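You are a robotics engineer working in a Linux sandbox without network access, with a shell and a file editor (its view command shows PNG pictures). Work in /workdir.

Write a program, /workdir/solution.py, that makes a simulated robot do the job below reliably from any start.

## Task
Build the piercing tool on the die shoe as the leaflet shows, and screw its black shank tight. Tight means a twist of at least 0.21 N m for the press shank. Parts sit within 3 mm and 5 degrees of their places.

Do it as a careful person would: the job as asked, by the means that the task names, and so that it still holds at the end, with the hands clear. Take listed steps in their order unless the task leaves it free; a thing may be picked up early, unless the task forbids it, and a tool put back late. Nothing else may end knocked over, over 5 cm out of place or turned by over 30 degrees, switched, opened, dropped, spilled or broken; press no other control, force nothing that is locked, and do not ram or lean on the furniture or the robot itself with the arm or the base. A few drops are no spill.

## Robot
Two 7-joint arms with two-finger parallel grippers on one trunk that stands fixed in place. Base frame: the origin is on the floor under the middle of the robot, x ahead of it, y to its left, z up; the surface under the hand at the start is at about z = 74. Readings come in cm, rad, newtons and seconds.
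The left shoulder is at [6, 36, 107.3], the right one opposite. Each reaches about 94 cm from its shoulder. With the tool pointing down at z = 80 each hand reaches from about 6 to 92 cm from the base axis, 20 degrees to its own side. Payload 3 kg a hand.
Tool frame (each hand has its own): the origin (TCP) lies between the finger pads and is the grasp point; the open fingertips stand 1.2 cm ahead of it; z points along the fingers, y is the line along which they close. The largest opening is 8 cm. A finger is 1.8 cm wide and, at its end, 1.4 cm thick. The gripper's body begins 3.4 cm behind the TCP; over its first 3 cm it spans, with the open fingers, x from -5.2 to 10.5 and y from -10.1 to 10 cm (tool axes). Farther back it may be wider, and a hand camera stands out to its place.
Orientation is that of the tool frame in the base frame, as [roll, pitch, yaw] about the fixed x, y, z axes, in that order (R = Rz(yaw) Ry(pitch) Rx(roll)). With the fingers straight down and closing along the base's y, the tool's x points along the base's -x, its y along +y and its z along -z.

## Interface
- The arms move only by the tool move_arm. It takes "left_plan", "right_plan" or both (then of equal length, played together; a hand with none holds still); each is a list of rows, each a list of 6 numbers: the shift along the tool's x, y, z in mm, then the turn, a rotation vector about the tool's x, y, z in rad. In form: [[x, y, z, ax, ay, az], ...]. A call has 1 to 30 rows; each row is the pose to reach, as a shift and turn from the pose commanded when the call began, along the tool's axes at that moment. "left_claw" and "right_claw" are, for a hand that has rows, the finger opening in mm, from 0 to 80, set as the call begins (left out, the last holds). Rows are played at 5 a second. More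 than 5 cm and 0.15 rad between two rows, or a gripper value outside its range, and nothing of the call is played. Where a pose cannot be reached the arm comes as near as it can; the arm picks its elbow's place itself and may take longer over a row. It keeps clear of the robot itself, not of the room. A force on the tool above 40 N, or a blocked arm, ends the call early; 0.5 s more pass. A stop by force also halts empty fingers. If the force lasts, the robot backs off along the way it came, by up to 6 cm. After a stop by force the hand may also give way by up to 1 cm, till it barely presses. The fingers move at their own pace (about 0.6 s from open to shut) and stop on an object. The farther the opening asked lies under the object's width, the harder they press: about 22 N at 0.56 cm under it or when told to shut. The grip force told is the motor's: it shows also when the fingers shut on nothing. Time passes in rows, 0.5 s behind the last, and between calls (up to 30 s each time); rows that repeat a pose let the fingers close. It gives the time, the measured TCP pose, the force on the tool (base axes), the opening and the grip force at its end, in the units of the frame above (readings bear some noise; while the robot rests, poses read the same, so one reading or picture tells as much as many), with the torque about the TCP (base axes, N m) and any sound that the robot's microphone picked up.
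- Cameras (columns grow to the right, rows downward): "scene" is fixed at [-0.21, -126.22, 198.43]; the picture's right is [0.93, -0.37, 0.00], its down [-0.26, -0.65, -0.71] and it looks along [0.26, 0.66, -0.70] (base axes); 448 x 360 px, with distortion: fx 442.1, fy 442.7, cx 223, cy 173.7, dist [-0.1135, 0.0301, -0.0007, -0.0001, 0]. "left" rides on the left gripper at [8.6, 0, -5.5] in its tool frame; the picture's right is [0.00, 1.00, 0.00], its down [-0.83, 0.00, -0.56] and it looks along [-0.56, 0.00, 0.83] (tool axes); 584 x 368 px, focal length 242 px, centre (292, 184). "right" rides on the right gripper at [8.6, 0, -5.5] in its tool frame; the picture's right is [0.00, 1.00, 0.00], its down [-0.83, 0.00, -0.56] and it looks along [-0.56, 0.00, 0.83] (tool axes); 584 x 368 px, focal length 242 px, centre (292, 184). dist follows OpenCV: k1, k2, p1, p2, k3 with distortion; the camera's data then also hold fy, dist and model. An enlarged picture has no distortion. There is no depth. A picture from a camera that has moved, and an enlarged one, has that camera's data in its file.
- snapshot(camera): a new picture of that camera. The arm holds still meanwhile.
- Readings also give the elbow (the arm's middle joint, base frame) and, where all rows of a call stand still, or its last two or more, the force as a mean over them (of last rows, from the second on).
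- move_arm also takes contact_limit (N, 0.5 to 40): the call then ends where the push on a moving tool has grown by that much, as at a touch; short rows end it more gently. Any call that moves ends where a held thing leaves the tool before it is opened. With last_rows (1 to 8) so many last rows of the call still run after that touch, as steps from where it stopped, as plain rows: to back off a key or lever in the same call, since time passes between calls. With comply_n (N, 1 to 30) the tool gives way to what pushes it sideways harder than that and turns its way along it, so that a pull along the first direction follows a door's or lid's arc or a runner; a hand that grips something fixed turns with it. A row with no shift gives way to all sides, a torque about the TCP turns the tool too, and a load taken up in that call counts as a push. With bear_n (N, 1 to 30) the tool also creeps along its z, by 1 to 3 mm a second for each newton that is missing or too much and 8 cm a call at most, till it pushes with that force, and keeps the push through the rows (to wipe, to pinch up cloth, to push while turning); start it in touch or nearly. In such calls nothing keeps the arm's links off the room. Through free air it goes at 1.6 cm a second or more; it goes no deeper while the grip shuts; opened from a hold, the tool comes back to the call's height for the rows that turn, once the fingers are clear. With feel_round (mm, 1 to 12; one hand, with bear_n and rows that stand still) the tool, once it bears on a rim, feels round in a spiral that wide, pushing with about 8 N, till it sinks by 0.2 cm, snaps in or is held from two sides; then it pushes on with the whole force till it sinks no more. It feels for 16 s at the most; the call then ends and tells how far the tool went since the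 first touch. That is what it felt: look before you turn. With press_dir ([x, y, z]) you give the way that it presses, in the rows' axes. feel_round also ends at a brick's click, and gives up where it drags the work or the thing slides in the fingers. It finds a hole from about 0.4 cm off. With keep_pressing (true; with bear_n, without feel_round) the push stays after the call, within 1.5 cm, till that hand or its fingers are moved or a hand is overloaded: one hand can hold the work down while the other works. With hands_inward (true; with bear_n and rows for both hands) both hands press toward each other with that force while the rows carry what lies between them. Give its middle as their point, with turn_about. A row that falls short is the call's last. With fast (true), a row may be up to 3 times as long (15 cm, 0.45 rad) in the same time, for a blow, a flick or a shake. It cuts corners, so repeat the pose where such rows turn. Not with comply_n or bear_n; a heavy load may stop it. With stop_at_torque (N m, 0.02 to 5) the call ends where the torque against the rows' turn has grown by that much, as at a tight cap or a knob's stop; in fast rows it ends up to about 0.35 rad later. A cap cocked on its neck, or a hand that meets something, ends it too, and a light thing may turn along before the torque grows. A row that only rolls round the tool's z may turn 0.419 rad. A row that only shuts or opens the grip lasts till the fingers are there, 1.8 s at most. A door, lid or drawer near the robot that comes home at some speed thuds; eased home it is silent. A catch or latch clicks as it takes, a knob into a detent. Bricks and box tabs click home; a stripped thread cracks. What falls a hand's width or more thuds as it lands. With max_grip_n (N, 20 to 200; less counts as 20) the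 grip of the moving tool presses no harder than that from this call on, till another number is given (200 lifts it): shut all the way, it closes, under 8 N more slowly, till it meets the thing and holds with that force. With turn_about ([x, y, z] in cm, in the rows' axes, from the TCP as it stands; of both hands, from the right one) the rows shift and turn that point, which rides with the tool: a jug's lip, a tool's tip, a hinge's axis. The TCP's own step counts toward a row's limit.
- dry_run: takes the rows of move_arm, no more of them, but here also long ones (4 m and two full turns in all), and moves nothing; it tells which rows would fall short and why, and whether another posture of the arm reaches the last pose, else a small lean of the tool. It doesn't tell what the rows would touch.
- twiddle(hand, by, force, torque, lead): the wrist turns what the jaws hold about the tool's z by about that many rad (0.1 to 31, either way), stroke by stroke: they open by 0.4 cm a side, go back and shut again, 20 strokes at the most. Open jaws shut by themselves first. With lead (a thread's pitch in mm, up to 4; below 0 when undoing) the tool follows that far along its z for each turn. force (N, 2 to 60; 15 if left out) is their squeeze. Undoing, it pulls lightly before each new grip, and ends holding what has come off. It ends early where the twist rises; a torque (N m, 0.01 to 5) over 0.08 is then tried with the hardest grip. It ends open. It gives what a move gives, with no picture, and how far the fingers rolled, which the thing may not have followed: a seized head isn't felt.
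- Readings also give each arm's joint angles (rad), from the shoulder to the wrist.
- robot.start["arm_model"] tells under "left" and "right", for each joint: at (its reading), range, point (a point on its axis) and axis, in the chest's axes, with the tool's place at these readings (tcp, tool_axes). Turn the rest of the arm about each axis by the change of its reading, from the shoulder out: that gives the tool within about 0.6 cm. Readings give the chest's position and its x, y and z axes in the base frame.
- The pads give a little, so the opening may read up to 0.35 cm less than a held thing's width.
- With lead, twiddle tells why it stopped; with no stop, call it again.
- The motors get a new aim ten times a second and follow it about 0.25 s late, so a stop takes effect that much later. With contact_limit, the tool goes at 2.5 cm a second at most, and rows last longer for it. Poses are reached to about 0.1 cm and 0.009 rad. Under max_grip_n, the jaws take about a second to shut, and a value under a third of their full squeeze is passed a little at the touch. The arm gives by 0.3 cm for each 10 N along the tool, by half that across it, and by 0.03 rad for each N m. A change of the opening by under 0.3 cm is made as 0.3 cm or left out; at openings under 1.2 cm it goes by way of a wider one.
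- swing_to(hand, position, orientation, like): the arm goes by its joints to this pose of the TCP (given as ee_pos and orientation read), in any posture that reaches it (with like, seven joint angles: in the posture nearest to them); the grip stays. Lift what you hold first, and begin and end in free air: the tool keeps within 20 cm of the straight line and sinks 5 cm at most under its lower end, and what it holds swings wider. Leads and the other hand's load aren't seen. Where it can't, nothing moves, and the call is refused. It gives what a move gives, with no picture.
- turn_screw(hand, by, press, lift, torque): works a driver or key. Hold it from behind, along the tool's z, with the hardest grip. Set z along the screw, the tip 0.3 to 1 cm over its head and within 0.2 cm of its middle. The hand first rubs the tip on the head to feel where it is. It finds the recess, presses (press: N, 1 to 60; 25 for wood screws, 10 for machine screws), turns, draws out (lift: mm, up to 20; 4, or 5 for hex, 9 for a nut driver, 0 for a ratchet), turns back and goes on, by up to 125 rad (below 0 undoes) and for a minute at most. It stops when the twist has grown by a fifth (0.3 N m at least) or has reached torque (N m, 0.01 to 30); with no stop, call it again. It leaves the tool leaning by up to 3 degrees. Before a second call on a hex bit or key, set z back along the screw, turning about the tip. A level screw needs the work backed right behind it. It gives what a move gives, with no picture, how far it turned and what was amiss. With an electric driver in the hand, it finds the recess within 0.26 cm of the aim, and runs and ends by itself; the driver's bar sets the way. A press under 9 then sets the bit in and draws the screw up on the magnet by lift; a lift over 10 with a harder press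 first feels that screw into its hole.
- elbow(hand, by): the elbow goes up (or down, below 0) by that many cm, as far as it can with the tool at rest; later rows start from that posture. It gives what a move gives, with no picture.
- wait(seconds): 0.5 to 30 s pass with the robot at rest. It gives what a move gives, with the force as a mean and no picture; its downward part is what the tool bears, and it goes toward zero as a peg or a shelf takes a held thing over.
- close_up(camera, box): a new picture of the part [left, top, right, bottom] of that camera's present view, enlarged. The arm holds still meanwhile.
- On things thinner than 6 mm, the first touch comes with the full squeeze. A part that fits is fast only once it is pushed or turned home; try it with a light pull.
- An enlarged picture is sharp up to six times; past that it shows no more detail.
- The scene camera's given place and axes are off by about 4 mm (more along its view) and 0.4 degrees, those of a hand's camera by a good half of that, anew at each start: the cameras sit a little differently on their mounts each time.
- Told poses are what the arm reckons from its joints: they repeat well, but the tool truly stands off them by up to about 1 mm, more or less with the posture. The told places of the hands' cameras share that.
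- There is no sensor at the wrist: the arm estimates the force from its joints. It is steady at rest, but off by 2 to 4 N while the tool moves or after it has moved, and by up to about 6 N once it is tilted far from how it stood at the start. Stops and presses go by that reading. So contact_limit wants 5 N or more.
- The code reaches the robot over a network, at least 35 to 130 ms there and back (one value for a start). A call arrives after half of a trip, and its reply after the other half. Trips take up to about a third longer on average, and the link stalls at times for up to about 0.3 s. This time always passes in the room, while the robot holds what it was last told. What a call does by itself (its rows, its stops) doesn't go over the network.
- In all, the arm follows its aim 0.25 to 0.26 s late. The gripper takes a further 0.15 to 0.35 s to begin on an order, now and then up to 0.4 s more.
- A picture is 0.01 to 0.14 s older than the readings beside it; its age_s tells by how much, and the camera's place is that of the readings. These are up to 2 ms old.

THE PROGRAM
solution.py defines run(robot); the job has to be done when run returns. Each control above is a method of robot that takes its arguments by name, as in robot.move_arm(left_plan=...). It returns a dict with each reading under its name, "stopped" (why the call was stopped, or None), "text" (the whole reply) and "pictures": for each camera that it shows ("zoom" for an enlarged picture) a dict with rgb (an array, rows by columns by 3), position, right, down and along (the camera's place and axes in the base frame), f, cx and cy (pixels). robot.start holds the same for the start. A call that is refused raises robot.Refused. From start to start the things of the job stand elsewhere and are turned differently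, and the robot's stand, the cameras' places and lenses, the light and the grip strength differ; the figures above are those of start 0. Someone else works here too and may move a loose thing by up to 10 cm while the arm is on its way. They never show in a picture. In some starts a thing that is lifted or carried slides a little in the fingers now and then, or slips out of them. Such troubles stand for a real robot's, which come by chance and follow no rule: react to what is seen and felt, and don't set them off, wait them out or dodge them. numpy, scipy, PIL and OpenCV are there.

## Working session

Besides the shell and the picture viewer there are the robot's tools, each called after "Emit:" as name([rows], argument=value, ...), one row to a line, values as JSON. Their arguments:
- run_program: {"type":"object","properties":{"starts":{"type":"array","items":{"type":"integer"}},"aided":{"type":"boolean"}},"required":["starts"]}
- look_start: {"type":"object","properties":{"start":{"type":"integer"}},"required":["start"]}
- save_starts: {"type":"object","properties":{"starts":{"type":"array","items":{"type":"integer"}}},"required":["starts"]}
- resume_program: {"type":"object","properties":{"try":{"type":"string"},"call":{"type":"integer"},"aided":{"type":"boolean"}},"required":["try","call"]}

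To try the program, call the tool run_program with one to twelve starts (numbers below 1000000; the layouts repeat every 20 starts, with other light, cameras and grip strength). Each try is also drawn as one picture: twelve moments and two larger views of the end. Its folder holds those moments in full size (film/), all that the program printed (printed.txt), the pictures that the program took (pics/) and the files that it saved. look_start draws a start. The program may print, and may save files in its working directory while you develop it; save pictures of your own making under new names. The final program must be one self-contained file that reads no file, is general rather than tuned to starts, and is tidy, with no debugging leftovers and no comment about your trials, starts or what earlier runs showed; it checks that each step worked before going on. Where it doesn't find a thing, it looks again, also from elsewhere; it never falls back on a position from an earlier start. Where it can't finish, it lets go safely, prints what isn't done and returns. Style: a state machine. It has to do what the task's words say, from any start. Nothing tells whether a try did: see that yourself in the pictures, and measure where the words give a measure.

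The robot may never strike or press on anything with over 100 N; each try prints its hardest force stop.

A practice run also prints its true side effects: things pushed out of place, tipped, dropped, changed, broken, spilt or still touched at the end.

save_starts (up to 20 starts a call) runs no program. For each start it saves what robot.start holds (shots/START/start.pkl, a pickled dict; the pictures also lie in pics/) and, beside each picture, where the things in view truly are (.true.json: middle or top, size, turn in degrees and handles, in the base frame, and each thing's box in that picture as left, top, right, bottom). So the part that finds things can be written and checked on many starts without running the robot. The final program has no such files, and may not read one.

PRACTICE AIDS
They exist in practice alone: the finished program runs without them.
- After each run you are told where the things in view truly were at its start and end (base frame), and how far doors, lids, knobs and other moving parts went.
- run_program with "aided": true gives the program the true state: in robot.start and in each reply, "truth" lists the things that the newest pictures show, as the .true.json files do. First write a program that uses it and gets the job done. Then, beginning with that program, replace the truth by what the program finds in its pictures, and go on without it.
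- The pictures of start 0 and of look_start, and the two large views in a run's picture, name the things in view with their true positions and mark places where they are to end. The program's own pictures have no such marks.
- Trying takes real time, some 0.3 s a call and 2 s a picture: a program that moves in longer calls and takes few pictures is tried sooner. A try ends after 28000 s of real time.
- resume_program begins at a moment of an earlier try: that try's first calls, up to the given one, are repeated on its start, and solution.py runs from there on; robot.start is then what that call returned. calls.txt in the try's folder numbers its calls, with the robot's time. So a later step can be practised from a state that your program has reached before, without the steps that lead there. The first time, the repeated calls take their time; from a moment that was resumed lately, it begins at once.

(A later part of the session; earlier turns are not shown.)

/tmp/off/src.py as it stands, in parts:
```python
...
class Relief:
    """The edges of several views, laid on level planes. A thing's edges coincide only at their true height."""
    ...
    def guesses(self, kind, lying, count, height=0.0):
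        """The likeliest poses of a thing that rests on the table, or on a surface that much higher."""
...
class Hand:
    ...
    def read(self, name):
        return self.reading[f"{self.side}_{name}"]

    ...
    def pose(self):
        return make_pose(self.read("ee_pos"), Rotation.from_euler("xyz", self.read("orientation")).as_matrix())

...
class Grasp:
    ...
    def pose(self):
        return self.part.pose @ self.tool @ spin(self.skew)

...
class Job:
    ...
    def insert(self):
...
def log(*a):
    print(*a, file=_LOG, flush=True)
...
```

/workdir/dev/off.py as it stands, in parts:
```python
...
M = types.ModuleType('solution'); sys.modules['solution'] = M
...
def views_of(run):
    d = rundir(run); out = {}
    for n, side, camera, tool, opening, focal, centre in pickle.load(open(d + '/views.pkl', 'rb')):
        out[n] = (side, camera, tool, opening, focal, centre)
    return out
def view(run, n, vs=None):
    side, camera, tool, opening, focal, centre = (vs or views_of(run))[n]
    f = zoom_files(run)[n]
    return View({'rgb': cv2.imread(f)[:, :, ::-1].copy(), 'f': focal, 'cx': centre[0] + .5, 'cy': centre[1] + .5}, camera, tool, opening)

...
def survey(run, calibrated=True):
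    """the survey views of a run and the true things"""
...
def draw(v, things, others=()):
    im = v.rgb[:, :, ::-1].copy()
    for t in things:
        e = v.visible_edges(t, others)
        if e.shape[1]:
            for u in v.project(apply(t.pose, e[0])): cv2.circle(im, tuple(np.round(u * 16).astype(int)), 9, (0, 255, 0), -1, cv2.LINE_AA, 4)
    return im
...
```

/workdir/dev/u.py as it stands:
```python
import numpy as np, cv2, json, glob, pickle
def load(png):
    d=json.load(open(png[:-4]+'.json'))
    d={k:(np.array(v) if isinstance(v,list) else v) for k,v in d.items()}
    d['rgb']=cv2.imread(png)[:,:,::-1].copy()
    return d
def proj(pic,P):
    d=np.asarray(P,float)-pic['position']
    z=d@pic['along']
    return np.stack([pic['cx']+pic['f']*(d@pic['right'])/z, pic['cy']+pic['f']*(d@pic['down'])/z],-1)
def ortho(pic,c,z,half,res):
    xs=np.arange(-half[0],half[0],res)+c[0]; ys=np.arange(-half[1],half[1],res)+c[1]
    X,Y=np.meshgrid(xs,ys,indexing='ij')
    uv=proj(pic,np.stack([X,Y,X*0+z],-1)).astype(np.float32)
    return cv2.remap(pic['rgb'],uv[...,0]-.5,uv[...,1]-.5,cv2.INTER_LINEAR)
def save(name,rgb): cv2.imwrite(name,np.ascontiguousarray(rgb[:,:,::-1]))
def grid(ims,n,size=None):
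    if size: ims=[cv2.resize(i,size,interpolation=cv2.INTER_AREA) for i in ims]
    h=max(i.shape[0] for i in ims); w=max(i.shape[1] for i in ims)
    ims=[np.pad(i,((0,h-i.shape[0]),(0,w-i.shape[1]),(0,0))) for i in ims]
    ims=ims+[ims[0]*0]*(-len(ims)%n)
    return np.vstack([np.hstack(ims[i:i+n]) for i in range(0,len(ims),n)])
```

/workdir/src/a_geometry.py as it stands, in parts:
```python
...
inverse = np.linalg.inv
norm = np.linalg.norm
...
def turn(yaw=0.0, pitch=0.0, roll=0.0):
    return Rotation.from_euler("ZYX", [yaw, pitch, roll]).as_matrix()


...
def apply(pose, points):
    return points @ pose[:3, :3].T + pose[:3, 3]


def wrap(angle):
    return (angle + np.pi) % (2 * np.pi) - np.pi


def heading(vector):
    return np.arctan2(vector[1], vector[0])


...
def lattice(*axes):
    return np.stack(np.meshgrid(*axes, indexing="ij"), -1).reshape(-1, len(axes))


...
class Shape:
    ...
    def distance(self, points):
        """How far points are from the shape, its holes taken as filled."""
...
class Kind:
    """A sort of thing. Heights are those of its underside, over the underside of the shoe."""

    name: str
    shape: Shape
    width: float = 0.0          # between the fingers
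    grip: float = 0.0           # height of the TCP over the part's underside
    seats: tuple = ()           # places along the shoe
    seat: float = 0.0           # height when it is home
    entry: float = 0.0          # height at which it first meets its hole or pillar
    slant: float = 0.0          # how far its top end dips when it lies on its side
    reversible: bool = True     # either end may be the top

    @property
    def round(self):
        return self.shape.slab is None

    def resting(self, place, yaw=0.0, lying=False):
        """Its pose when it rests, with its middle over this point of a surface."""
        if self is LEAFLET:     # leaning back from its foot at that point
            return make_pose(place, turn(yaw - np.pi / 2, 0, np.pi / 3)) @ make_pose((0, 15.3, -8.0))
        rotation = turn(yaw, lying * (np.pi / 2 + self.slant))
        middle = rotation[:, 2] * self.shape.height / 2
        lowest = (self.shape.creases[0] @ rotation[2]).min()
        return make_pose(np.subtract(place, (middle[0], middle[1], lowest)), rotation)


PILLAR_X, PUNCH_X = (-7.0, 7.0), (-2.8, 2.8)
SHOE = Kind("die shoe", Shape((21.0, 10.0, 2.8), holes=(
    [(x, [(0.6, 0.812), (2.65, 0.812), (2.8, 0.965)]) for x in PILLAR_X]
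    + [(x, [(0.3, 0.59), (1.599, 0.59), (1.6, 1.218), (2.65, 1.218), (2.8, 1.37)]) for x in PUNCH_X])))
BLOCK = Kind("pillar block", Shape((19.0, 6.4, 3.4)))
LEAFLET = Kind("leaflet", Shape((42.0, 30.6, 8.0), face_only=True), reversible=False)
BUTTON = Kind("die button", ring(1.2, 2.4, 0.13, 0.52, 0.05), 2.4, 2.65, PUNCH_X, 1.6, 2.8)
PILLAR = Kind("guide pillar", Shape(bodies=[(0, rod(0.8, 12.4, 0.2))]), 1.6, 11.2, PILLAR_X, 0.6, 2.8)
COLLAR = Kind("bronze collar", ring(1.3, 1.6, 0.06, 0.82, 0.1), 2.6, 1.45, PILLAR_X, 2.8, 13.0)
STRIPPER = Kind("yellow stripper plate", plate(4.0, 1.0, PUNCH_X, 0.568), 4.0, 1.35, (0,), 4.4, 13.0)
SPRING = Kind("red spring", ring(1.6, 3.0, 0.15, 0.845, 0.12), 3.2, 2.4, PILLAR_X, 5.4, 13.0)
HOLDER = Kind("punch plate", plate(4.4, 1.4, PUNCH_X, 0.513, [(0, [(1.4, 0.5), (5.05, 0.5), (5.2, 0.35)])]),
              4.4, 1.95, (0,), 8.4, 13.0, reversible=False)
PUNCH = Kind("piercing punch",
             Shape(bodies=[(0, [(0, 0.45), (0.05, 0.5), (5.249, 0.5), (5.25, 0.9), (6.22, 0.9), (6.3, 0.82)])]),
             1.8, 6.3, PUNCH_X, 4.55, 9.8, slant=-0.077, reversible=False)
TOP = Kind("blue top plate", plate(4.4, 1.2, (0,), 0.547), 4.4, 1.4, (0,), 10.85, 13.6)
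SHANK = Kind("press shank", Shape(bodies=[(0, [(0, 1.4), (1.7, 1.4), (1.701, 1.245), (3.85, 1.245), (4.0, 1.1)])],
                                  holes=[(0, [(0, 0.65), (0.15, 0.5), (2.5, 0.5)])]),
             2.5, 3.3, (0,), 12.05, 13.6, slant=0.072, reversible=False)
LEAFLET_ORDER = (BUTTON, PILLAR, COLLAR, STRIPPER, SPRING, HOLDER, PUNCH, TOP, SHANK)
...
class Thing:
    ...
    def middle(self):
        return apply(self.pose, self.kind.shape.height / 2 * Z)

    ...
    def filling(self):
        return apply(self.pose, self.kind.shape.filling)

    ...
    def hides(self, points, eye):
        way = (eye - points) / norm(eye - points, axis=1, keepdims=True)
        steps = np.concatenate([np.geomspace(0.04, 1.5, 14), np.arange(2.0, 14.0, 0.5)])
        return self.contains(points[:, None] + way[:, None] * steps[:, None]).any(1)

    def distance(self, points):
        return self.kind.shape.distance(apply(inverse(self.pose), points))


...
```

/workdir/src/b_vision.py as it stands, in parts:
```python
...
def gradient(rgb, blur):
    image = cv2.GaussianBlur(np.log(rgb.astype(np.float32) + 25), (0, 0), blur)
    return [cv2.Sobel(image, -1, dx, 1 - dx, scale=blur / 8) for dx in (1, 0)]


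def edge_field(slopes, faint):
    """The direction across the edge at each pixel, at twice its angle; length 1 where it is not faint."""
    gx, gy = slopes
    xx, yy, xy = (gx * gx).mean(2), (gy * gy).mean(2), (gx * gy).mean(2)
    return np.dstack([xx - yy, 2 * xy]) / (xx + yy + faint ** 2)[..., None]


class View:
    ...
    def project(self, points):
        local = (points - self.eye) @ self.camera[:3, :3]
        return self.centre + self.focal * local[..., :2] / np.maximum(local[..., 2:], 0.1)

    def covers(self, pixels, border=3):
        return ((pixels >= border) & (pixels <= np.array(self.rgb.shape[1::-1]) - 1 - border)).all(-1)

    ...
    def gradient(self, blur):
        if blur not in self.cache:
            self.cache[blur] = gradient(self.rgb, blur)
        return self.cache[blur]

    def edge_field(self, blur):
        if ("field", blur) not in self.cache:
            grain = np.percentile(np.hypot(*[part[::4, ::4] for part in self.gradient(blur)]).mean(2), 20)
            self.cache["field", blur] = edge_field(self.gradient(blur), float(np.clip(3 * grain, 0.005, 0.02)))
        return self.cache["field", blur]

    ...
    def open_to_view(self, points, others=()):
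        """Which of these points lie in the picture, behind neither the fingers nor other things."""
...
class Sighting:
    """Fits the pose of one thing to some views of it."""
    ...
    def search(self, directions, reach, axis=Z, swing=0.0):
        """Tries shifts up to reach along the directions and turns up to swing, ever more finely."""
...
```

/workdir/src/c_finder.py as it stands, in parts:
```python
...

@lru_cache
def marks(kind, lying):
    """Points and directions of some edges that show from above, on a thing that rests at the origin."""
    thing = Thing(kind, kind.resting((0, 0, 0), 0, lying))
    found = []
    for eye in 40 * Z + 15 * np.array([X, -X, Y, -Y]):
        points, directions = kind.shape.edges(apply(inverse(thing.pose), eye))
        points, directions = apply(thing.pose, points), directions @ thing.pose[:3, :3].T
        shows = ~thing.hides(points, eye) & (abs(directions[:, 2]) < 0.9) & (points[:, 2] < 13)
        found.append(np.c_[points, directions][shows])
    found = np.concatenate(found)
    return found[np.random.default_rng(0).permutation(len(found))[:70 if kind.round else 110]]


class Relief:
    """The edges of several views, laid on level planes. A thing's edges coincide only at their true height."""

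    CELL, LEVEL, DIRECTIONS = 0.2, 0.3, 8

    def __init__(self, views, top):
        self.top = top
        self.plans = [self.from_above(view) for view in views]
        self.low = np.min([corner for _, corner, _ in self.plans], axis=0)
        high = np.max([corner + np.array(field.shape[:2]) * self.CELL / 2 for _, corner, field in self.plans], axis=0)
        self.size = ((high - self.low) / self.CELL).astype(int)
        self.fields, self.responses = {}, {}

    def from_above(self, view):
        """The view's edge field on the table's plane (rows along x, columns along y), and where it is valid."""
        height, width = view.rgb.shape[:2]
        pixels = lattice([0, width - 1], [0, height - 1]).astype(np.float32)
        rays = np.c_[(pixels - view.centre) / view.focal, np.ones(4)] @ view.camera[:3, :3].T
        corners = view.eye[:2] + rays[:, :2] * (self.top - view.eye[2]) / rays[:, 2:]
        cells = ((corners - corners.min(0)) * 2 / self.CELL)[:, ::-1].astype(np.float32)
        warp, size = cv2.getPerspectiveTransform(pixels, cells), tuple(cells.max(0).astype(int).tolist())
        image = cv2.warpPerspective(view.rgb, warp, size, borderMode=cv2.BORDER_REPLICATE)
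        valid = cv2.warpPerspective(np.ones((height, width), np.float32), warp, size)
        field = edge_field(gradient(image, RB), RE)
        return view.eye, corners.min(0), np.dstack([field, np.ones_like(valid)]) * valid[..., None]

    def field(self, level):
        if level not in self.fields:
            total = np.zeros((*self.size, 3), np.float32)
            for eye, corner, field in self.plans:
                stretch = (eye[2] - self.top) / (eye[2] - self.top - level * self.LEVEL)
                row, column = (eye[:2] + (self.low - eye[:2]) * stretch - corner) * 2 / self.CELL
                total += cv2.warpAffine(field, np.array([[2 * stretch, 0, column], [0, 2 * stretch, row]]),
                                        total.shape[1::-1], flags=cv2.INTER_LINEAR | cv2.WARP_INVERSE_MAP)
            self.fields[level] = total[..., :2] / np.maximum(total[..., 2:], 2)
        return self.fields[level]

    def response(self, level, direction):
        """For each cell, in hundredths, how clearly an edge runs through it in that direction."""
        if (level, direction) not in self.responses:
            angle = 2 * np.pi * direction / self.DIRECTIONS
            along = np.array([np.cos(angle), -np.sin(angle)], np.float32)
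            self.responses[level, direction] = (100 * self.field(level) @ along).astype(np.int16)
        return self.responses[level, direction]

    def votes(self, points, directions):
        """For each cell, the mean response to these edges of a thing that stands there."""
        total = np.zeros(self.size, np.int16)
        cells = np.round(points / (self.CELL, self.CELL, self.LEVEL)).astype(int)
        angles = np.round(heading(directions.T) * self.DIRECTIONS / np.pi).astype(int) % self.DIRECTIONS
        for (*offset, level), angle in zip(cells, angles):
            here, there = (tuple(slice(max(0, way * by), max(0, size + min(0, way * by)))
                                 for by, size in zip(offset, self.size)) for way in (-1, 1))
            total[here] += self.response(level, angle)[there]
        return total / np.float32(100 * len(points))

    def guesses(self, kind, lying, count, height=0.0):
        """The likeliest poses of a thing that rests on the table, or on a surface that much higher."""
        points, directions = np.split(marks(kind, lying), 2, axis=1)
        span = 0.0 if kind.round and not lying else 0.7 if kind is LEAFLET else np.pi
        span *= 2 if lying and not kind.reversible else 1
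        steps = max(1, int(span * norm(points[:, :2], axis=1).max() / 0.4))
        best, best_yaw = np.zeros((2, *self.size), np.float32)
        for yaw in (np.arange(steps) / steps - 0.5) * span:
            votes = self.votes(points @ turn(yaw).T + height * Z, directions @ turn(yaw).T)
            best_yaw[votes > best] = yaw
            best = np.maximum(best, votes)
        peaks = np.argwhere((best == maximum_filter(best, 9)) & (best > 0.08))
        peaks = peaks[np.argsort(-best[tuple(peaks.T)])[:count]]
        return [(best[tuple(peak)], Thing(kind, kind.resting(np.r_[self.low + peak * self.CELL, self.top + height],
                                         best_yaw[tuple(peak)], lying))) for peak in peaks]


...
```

```bash
cd /workdir && cat > t.py <<'E'
import sys,re,time; sys.path.insert(0,'/workdir/dev')
from off import *
data={r:survey(r) for r in ('022','020','019','017_start12')}
for M.RB,M.RE in ((1.6,.03),(1.6,.06),(1.6,.1),(1.2,.04),(2.2,.08)):
  out=[]
  for run,(vs,things,truth) in data.items():
    R=Relief(vs,74.0)
    for kind,lying in [(SHANK,True),(PUNCH,False)]:
        g=R.guesses(kind,lying,40)
        tr=[sc for sc,t in g if any(u.kind is kind and norm((u.middle-t.middle)[:2])<.7 for u in things)]
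        fa=[(sc,t.middle) for sc,t in g if all(u.distance(t.middle)>2 for u in things)]
        out.append(f'{min(tr+[9]):.2f}/{fa[0][0]:.2f}')
        if M.RE==.03 and kind is SHANK: print([np.round(m[:2]).tolist() for _,m in fa[:6]])
  print(M.RB,M.RE,*out)
# colours
for run,(vs,things,truth) in data.items():
  for t in things:
    cs=[]
    for v in vs:
        p=t.filling; p=p[v.open_to_view(p,[u for u in things if u is not t])]
        if len(p)>10:
            px=v.project(p).round().astype(int); cs.append(np.median(v.rgb[px[:,1],px[:,0]],0))
    c=np.median(cs,0); l=np.log(c+10); w=np.log(np.median([np.median(v.rgb.reshape(-1,3),0) for v in vs],0)+10)
    if run in ('022','019') : print(run,f'{t.kind.name:22s}',len(cs),c,np.array([l[0]-l[1],l[1]-l[2],l[1]-w[1]]))
  print(run,np.exp(w)-10)
E
python3 t.py
```

```text
[[56.0, 31.0], [57.0, 38.0], [57.0, 54.0], [56.0, 22.0], [56.0, -55.0], [56.0, 4.0]]
[[83.0, -45.0], [56.0, 9.0], [56.0, 8.0], [54.0, 7.0], [54.0, -4.0], [67.0, 47.0]]
[[64.0, -22.0], [25.0, 26.0], [67.0, -49.0], [67.0, 37.0], [88.0, 42.0], [67.0, -58.0]]
[[62.0, -45.0], [67.0, 37.0], [64.0, 46.0], [25.0, 26.0], [57.0, 57.0], [65.0, -39.0]]
1.6 0.03 0.45/0.40 0.60/0.46 0.40/0.39 0.62/0.44 9.00/0.40 0.67/0.42 9.00/0.39 0.61/0.42
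1.6 0.06 0.42/0.35 0.46/0.42 0.36/0.36 0.52/0.41 9.00/0.34 0.60/0.35 0.36/0.31 0.49/0.40
1.6 0.1 0.37/0.28 0.32/0.37 0.30/0.33 0.40/0.37 0.27/0.28 0.49/0.30 0.32/0.28 0.35/0.36
1.2 0.04 0.44/0.37 0.50/0.43 0.38/0.37 0.55/0.40 0.38/0.36 0.63/0.36 0.41/0.33 0.54/0.39
2.2 0.08 0.37/0.32 0.44/0.41 0.35/0.35 0.49/0.41 9.00/0.32 0.58/0.36 9.00/0.32 0.44/0.41
022 guide pillar           4 [113.75  89.25  64.25] [ 0.22  0.29 -0.16]
022 die button             4 [19.75 12.5   7.  ] [ 0.28  0.28 -1.64]
022 bronze collar          4 [172.   125.75  81.25] [0.29 0.4  0.16]
022 red spring             6 [187.   69.5  46. ] [ 0.91  0.35 -0.38]
022 piercing punch         4 [135.75 121.25 112.  ] [0.1  0.07 0.12]
022 guide pillar           4 [127.75  99.    70.  ] [ 0.23  0.31 -0.06]
022 die button             4 [34.75 27.25 18.75] [ 0.18  0.26 -1.14]
022 bronze collar          6 [116.5   68.75  24.  ] [ 0.47  0.84 -0.39]
022 red spring             4 [172.25  58.    32.75] [ 0.99  0.46 -0.53]
022 piercing punch         4 [157.25 142.   131.25] [0.1  0.07 0.27]
022 yellow stripper plate  4 [213.  168.5 108.5] [0.22 0.41 0.43]
022 punch plate            5 [177.  162.5 155. ] [0.08 0.04 0.4 ]
022 blue top plate         7 [108.  128.  153.5] [-0.16 -0.17  0.17]
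022 press shank            4 [34.25 28.   25.25] [ 0.15  0.08 -1.12]
022 pillar block           5 [183.5 155.5 122. ] [0.16 0.23 0.36]
022 leaflet                8 [203.  190.5 180.5] [0.06 0.05 0.55]
022 die shoe               10 [138.   125.25 117.25] [0.09 0.06 0.15]
022 [141.5 106.   71. ]
020 [130.5 101.5  69. ]
019 guide pillar           5 [120.5 101.   77. ] [ 0.16  0.24 -0.02]
019 die button             2 [51.25 45.25 41.75] [ 0.1   0.07 -0.72]
019 bronze collar          2 [165.5  131.75 102.75] [0.21 0.23 0.23]
019 red spring             5 [135.5  31.    9.5] [ 1.27  0.74 -1.01]
019 piercing punch         2 [151.75 146.   141.  ] [0.04 0.03 0.32]
019 guide pillar           6 [128.5  107.75  82.  ] [0.16 0.25 0.04]
019 die button             4 [34. 29. 25.] [ 0.12  0.11 -1.06]
019 bronze collar          4 [122.75  90.    55.25] [ 0.28  0.43 -0.12]
019 red spring             2 [131.25  45.5   29.25] [ 0.93  0.35 -0.71]
019 piercing punch         6 [120.   115.25 112.25] [0.04 0.02 0.1 ]
019 yellow stripper plate  9 [184. 151.  87.] [0.19 0.51 0.35]
019 punch plate            4 [185.75 185.5  186.25] [ 0.   -0.    0.55]
019 blue top plate         4 [ 97.   123.   154.75] [-0.22 -0.21  0.16]
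019 press shank            2 [32.  30.5 31.5] [ 0.04 -0.02 -1.03]
019 pillar block           6 [181.   161.75 137.75] [0.11 0.15 0.42]
019 leaflet                7 [184.  180.5 174.5] [0.02 0.03 0.52]
019 die shoe               6 [128.   126.5  125.75] [0.01 0.01 0.19]
019 [126. 103.  74.]
017_start12 [148. 119.  85.]
```

```bash
cd /workdir && python3 - <<'E'
p='src/a_geometry.py'; s=open(p).read()
s=s.replace('''    reversible: bool = True     # either end may be the top
''','''    reversible: bool = True     # either end may be the top
    black: bool = False
''')
s=s.replace("2.4, 2.65, PUNCH_X, 1.6, 2.8)","2.4, 2.65, PUNCH_X, 1.6, 2.8, black=True)").replace("slant=0.072, reversible=False)","slant=0.072, reversible=False, black=True)")
open(p,'w').write(s)
p='src/c_finder.py'; s=open(p).read()
s=s[:s.index("class Relief:")]+'''class Relief:
    """The edges of several views, laid on level planes. A thing's edges coincide only at their true height."""

    CELL, LEVEL, DIRECTIONS = 0.2, 0.3, 8
    DARKNESS = DIRECTIONS       # the one response that is not an edge's

    def __init__(self, views, floor, bounds=None):
        self.floor = floor
        self.plans = [self.from_above(view) for view in views]
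        corners = np.concatenate([corners for _, corners, _ in self.plans]) if bounds is None else bounds[:, :2]
        self.low = corners.min(0) - 4
        self.size = ((corners.max(0) + 4 - self.low) / self.CELL).astype(int)
        self.fields, self.responses = {}, {}

    def from_above(self, view):
        """The view on the floor's plane, rows along x and columns along y: edge field, darkness, validity."""
        height, width = view.rgb.shape[:2]
        pixels = lattice([0, width - 1], [0, height - 1]).astype(np.float32)
        rays = np.c_[(pixels - view.centre) / view.focal, np.ones(4)] @ view.camera[:3, :3].T
        corners = view.eye[:2] + rays[:, :2] * (self.floor - view.eye[2]) / rays[:, 2:]
        cells = ((corners - corners.min(0)) * 2 / self.CELL)[:, ::-1].astype(np.float32)
        warp, size = cv2.getPerspectiveTransform(pixels, cells), tuple(cells.max(0).astype(int).tolist())
        image = cv2.warpPerspective(view.rgb, warp, size, borderMode=cv2.BORDER_REPLICATE)
        valid = cv2.warpPerspective(np.ones((height, width), np.float32), warp, size)
        darkness = np.clip(1.6 - 2.5 * image[..., 0] / np.float32(np.median(view.rgb[..., 0]) + 1), -1, 1)
        layers = np.dstack([edge_field(gradient(image, 1.4), 0.035), darkness, np.ones_like(valid)])
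        return view.eye, corners, layers * valid[..., None]

    def field(self, level):
        if level not in self.fields:
            total = np.zeros((*self.size, 4), np.float32)
            for eye, corners, layers in self.plans:
                stretch = (eye[2] - self.floor) / (eye[2] - self.floor - level * self.LEVEL)
                row, column = (eye[:2] + (self.low - eye[:2]) * stretch - corners.min(0)) * 2 / self.CELL
                total += cv2.warpAffine(layers, np.array([[2 * stretch, 0, column], [0, 2 * stretch, row]]),
                                        total.shape[1::-1], flags=cv2.INTER_LINEAR | cv2.WARP_INVERSE_MAP)
            self.fields[level] = total[..., :3] / np.maximum(total[..., 3:], 2)
        return self.fields[level]

    def response(self, level, direction):
        """For each cell, in hundredths, how clearly an edge runs through it in that direction."""
        if (level, direction) not in self.responses:
            angle = 2 * np.pi * direction / self.DIRECTIONS
            mix = Z if direction == self.DARKNESS else np.cos(angle) * X - np.sin(angle) * Y
            self.responses[level, direction] = (self.field(level) @ np.float32(100 * mix)).astype(np.int16)
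        return self.responses[level, direction]

    def votes(self, points, directions):
        """For each cell, the mean response to these points of a thing that stands there."""
        total = np.zeros(self.size, np.int16)
        cells = np.round(points / (self.CELL, self.CELL, self.LEVEL)).astype(int)
        for (*offset, level), direction in zip(cells.tolist(), directions.tolist()):
            here, there = (tuple(slice(max(0, way * by), max(0, size + min(0, way * by)))
                                 for by, size in zip(offset, self.size)) for way in (-1, 1))
            total[here] += self.response(level, direction)[there]
        return total / np.float32(100 * len(points))

    def guesses(self, kind, lying, count):
        """The likeliest poses of a thing that rests on the floor, each with its vote."""
        points, along = np.split(marks(kind, lying), 2, axis=1)
        span = 0.0 if kind.round and not lying else 0.7 if kind is LEAFLET else np.pi
        span *= 2 if lying and not kind.reversible else 1
        steps = max(1, int(span * norm(points[:, :2], axis=1).max() / 0.4))
        best, best_yaw = np.zeros((2, *self.size), np.float32)
        for yaw in (np.arange(steps) / steps - 0.5) * span:
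            directions = np.round((heading(along.T) + yaw) * self.DIRECTIONS / np.pi).astype(int) % self.DIRECTIONS
            votes = self.votes(points @ turn(yaw).T, np.where(along.any(1), directions, self.DARKNESS))
            best_yaw[votes > best] = yaw
            best = np.maximum(best, votes)
        rows, columns = np.nonzero((best == maximum_filter(best, 9)) & (best > 0.15))
        peaks = sorted(zip(rows, columns), key=lambda peak: -best[peak])[:count]
        return [(best[peak], Thing(kind, kind.resting(np.r_[self.low + self.CELL * np.array(peak), self.floor],
                                                      best_yaw[peak], lying))) for peak in peaks]
'''
s=s.replace('''    found = np.concatenate(found)
    return found[np.random.default_rng(0).permutation(len(found))[:70 if kind.round else 110]]
''','''    pick = np.random.default_rng(0).permutation
    edges = pick(np.concatenate(found))[:70 if kind.round else 110]
    inside = pick(thing.filling)[:25 * kind.black]
    return np.r_[edges, np.c_[inside, 0 * inside]]
''').replace('''    """Points and directions of some edges that show from above, on a thing that rests at the origin."""''','''    """Points and directions of some edges that show from above, on a thing that rests at the origin.

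    A black thing also gets some points inside it, without a direction.
    """''')
open(p,'w').write(s)
E
cat > t.py <<'E'
import sys,re,time; sys.path.insert(0,'/workdir/dev')
from off import *
def fit(t,vs,others):
    s=Sighting(t,[v for v in vs if v.covers(v.project(t.middle),-40) or t.kind is LEAFLET],others)
    turns=t.lying or not t.kind.round
    s.search([X,Y],0.4,Z,turns*0.4/t.kind.shape.extent)
    return s
for run in sys.argv[1:]:
  vs,things,truth=survey(run)
  t0=time.time(); R=Relief(vs,74.0)
  for kind,lying in [(k,False) for k in (SHOE,LEAFLET,BLOCK,STRIPPER,HOLDER,TOP,BUTTON,COLLAR,SPRING,PUNCH,SHANK)]+[(k,True) for k in (SHANK,BUTTON,COLLAR,SPRING,PUNCH,PILLAR)]:
    g=R.guesses(kind,lying,6)
    out=[]
    for sc,t in g:
        s=fit(t,vs,[]); t=Thing(kind,s.pose)
        near=min(things,key=lambda u:u.distance(t.middle)); d=norm((near.middle-t.middle)[:2])
        out.append(f'{sc*100:.0f}>{s.score*100:.0f}'+(f'*{d:.1f}' if near.kind is kind and d<1 else f'({near.kind.name[:3]})' if near.distance(t.middle)<.5 else ''))
    print(f'{kind.name[:14]:14s}{lying:d} {time.time()-t0:4.1f}',*out)
E
python3 t.py 020 019
```

```text
die shoe      0  4.0 69>73*0.1 31>8(die) 31>17 28>12 28>14(die) 27>13(die)
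leaflet       0  7.1 72>81*0.3 54>19 52>17 51>-9 51>15 50>26
pillar block  0  8.4 78>93*0.2 46>5(pil) 43>29(die) 41>35(die) 41>29(die) 41>15
yellow strippe0 10.4 81>86*0.1 63>68(pun) 50>59(blu) 38>20(yel) 37>22 33>36
punch plate   0 13.0 73>80*0.1 63>64 43>47 32>17 31>11 31>29
blue top plate0 14.8 76>90*0.1 59>67(yel) 56>69(pun) 40>19(yel) 37>37(yel) 37>24(pun)
die button    0 15.1 64>80*0.1 62>79*0.2 43>60(red) 41>27(blu) 40>59(bro) 38>13(pre)
bronze collar 0 15.3 81>88*0.1 72>84*0.2 50>43(yel) 50>42(blu) 49>52(red) 48>43(pun)
red spring    0 15.6 73>86*0.2 67>80*0.1 43>33(bro) 39>33(die) 36>33(die) 34>24(die)
piercing punch0 15.8 61>70*0.1 59>70*0.1 42>17 40>29 38>23 38>26
press shank   0 16.0 40>9(pre) 40>6 39>52(red) 38>7 38>29(die) 38>22
press shank   1 16.8 50>2 49>-2 47>3 47>54*0.1 42>10(die) 41>10
die button    1 17.3 52>-5 51>-1 51>-21(pre) 49>-9 47>3 46>7
bronze collar 1 18.1 63>-25 62>-10 58>-27 58>-29 56>-25 55>-15
red spring    1 18.9 46>-38 45>-27 45>-3 44>-26(lea) 44>-39 43>-40
piercing punch1 19.6 39>16 38>15(yel) 38>-2 37>13(yel) 37>4 37>-2
guide pillar  1 20.6 48>38(pun) 47>-6 47>-18 46>-8 46>35(pun) 46>-6
die shoe      0  3.9 71>72*0.1 32>10(die) 29>2(die) 29>21(die) 27>12(die) 26>8(die)
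leaflet       0  6.3 75>93*0.1 58>2 57>50*0.9 57>64 53>48 52>8
pillar block  0  7.5 68>79*0.0 44>5(lea) 44>-11(lea) 42>35(die) 42>20 41>-7
yellow strippe0  9.7 76>84*0.1 76>71(pun) 53>49(blu) 38>16 37>18(yel) 35>29(yel)
punch plate   0 11.5 76>88*0.1 62>54 46>39 34>16 33>27 32>19
blue top plate0 13.1 75>93*0.1 68>73(pun) 56>56(yel) 41>30(pun) 36>20 35>32(pun)
die button    0 13.2 72>79*0.2 55>35(blu) 50>70*0.1 44>33(blu) 42>16(pre) 42>43(die)
bronze collar 0 13.4 76>88*0.0 64>78*0.2 60>63(die) 53>48(pun) 52>43(blu) 51>42(blu)
red spring    0 13.7 70>82*0.1 68>83*0.2 42>36(die) 40>34(die) 39>30(die) 38>30(blu)
piercing punch0 13.8 72>75*0.1 71>60 65>62*0.2 47>19(red) 47>12 43>24
press shank   0 14.0 47>31(die) 40>-1*1.0 40>5(die) 38>1(pre) 37>59(red) 37>23(bro)
press shank   1 14.6 47>-19*0.9 41>-8 41>-4 38>3 38>-6 37>-0
die button    1 15.0 58>29*0.2 57>-18(pre) 46>2 42>11(blu) 39>-1 39>3
bronze collar 1 15.6 56>-29 51>-19(pre) 49>-28 49>-21 49>-22 48>-46
red spring    1 16.2 46>-13(pre) 43>-4(lea) 43>2(pun) 42>7 42>28(blu) 42>-2
piercing punch1 16.9 41>-4(pun) 40>2(pun) 38>21(blu) 38>21(blu) 37>4(yel) 36>17(blu)
guide pillar  1 17.7 53>14(pun) 52>-4 48>12(lea) 46>14 46>-2 46>22
```

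```bash
cd /workdir && python3 - <<'E'
p='src/c_finder.py'; s=open(p).read()
old=s[s.index("@lru_cache\ndef marks"):s.index("class Relief:")]
new='''@lru_cache
def marks(kind, lying):
    """Some edges that show from above, on a thing that rests at the origin: lengthwise ones and crosswise ones."""
    thing = Thing(kind, kind.resting((0, 0, 0), 0, lying))
    found = []
    for eye in 40 * Z + 15 * np.array([X, -X, Y, -Y]):
        points, directions = kind.shape.edges(apply(inverse(thing.pose), eye))
        points, directions = apply(thing.pose, points), directions @ thing.pose[:3, :3].T
        shows = ~thing.hides(points, eye) & (abs(directions[:, 2]) < 0.9) & (points[:, 2] < 13)
        found.append(np.c_[points, heading(directions.T)][shows])
    found = np.random.default_rng(0).permutation(np.concatenate(found))
    lengthwise = np.cos(2 * found[:, 3]) > 0
    return [found[group][:32 if kind.round else 50] for group in (lengthwise, ~lengthwise)]


'''
s=s.replace(old,new)
old=s[s.index("    def guesses(self"):s.index("        rows, columns = np.nonzero")]
new='''    def guesses(self, kind, lying, count):
        """The likeliest poses of a thing that rests on the floor, each with its vote."""
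        span = 0.0 if kind.round and not lying else 0.7 if kind is LEAFLET else np.pi
        span *= 2 if lying and not kind.reversible else 1
        steps = max(1, int(span * norm(marks(kind, lying)[0][:, :2], axis=1).max() / 0.4))
        best, best_yaw = np.zeros((2, *self.size), np.float32)
        for yaw in (np.arange(steps) / steps - 0.5) * span:
            one, other = (self.votes(group[:, :3] @ turn(yaw).T, self.nearest_direction(group[:, 3] + yaw))
                          for group in marks(kind, lying))
            votes = WM * np.minimum(one, other) + (1 - WM) / 2 * (one + other)
            if kind.black:
                inside = Thing(kind, kind.resting((0, 0, 0), yaw, lying)).filling[::3]
                votes = (1 - WD) * votes + WD * self.votes(inside, np.full(len(inside), self.DARKNESS))
            best_yaw[votes > best] = yaw
            best = np.maximum(best, votes)
'''
s=s.replace(old,new)
s=s.replace('''    def response(self, level''','''    def nearest_direction(self, angles):
        return np.round(angles * self.DIRECTIONS / np.pi).astype(int) % self.DIRECTIONS

    def response(self, level''')
s=s.replace("(best > 0.15)","(best > 0.1)")
s+="\n\nWM, WD = 0.7, 0.25\n"
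open(p,'w').write(s)
E
cat > t.py <<'E'
import sys,re,time; sys.path.insert(0,'/workdir/dev')
from off import *
data={r:survey(r)[:2] for r in ('022','020','019','017_start12')}
V=views_of('022'); things=data['022'][1]
lb=Thing(BUTTON,BUTTON.resting((54.8,21.9,74),0,True))
data['lb']=[view('022',n,V) for n in (76,78)],[t for t in things if not(t.kind is BUTTON and t.middle[0]>45)]+[lb]
Rs={r:Relief(d[0],74.0) for r,d in data.items()}
for M.WM,M.WD in ((0,.25),(.7,0),(.7,.25),(1,.25),(.7,.4),(.4,.4)):
  out=[]
  for run,(vs,things) in data.items():
    R=Rs[run]
    for kind,lying in [(SHANK,True),(PUNCH,False)] if run!='lb' else [(BUTTON,True)]:
        g=R.guesses(kind,lying,40)
        tr=[(sc,t) for sc,t in g if any(u.kind is kind and norm((u.middle-t.middle)[:2])<.7 for u in things)]
        fa=[(sc,t.middle) for sc,t in g if all(u.distance(t.middle)>1.5 for u in things)]
        out.append(f'{min([x[0] for x in tr]+[9]):.2f}/{fa[0][0]:.2f}')
        if kind is SHANK and tr: out[-1]+=f"<{np.degrees(wrap(heading(tr[0][1].pose[:3,2])-heading([u for u in things if u.kind is SHANK][0].pose[:3,2]))):.0f}"
  print(M.WM,M.WD,*out)
E
python3 t.py
```

```text
0 0.25 0.57/0.43<-1 0.56/0.45 0.50/0.44<2 0.59/0.42 0.46/0.41<3 0.65/0.71 0.53/0.39<-1 0.60/0.58 0.43/0.24
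0.7 0 0.30/0.27<-1 0.55/0.43 0.37/0.26<2 0.58/0.38 0.29/0.35<3 0.64/0.71 0.34/0.32<-1 0.58/0.58 0.39/0.26
0.7 0.25 0.42/0.37<-1 0.55/0.43 0.43/0.37<2 0.58/0.38 0.37/0.28<3 0.64/0.71 0.43/0.27<-1 0.58/0.58 0.40/0.19
1 0.25 0.36/0.35<9 0.54/0.42 0.42/0.37<2 0.57/0.37 0.35/0.28<158 0.63/0.71 0.43/0.26<20 0.57/0.57 0.38/0.18
0.7 0.4 0.49/0.48<-1 0.55/0.43 0.48/0.48<2 0.58/0.38 0.43/0.41<-7 0.64/0.71 0.51/0.39<20 0.58/0.58 0.40/0.17
0.4 0.4 0.54/0.50<-1 0.55/0.44 0.51/0.50<2 0.58/0.40 0.46/0.46<-7 0.64/0.71 0.52/0.44<-1 0.59/0.58 0.41/0.17
```

```bash
cd /workdir && python3 - <<'E'
p='src/c_finder.py'; s=open(p).read()
s=s.replace("votes = WM * np.minimum(one, other) + (1 - WM) / 2 * (one + other)","votes = (2 * np.minimum(one, other) + one + other) / 4")
s=s.replace("(1 - WD) * votes + WD * self.votes","0.78 * votes + 0.22 * self.votes").replace("\n\nWM, WD = 0.7, 0.25\n","")
open(p,'w').write(s)
E
cat > t.py <<'E'
import sys,re,time; sys.path.insert(0,'/workdir/dev')
from off import *
ims=[]
for r in ('019','017_start12'):
    vs,things,_=survey(r); R=Relief(vs,74.0)
    for sc,t in R.guesses(PUNCH,False,4):
        if all(u.distance(t.middle)>1.5 for u in things):
            print(sc,t.middle)
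            for v in vs:
                p=v.project(t.middle)
                if v.covers(p,30):
                    im=np.pad(draw(v,[t]),((60,60),(60,60),(0,0))); x,y=p.astype(int); ims.append(cv2.resize(im[y:y+120,x:x+120],None,fx=2,fy=2))
cv2.imwrite('/workdir/pics/m.png',grid(ims[:10],5))
E
python3 t.py
```

```text
0.7065625 [ 60.33 -43.44  77.15]
0.5766406 [ 61.74 -49.66  77.15]
0.43460938 [ 50.34 -45.66  77.15]
```

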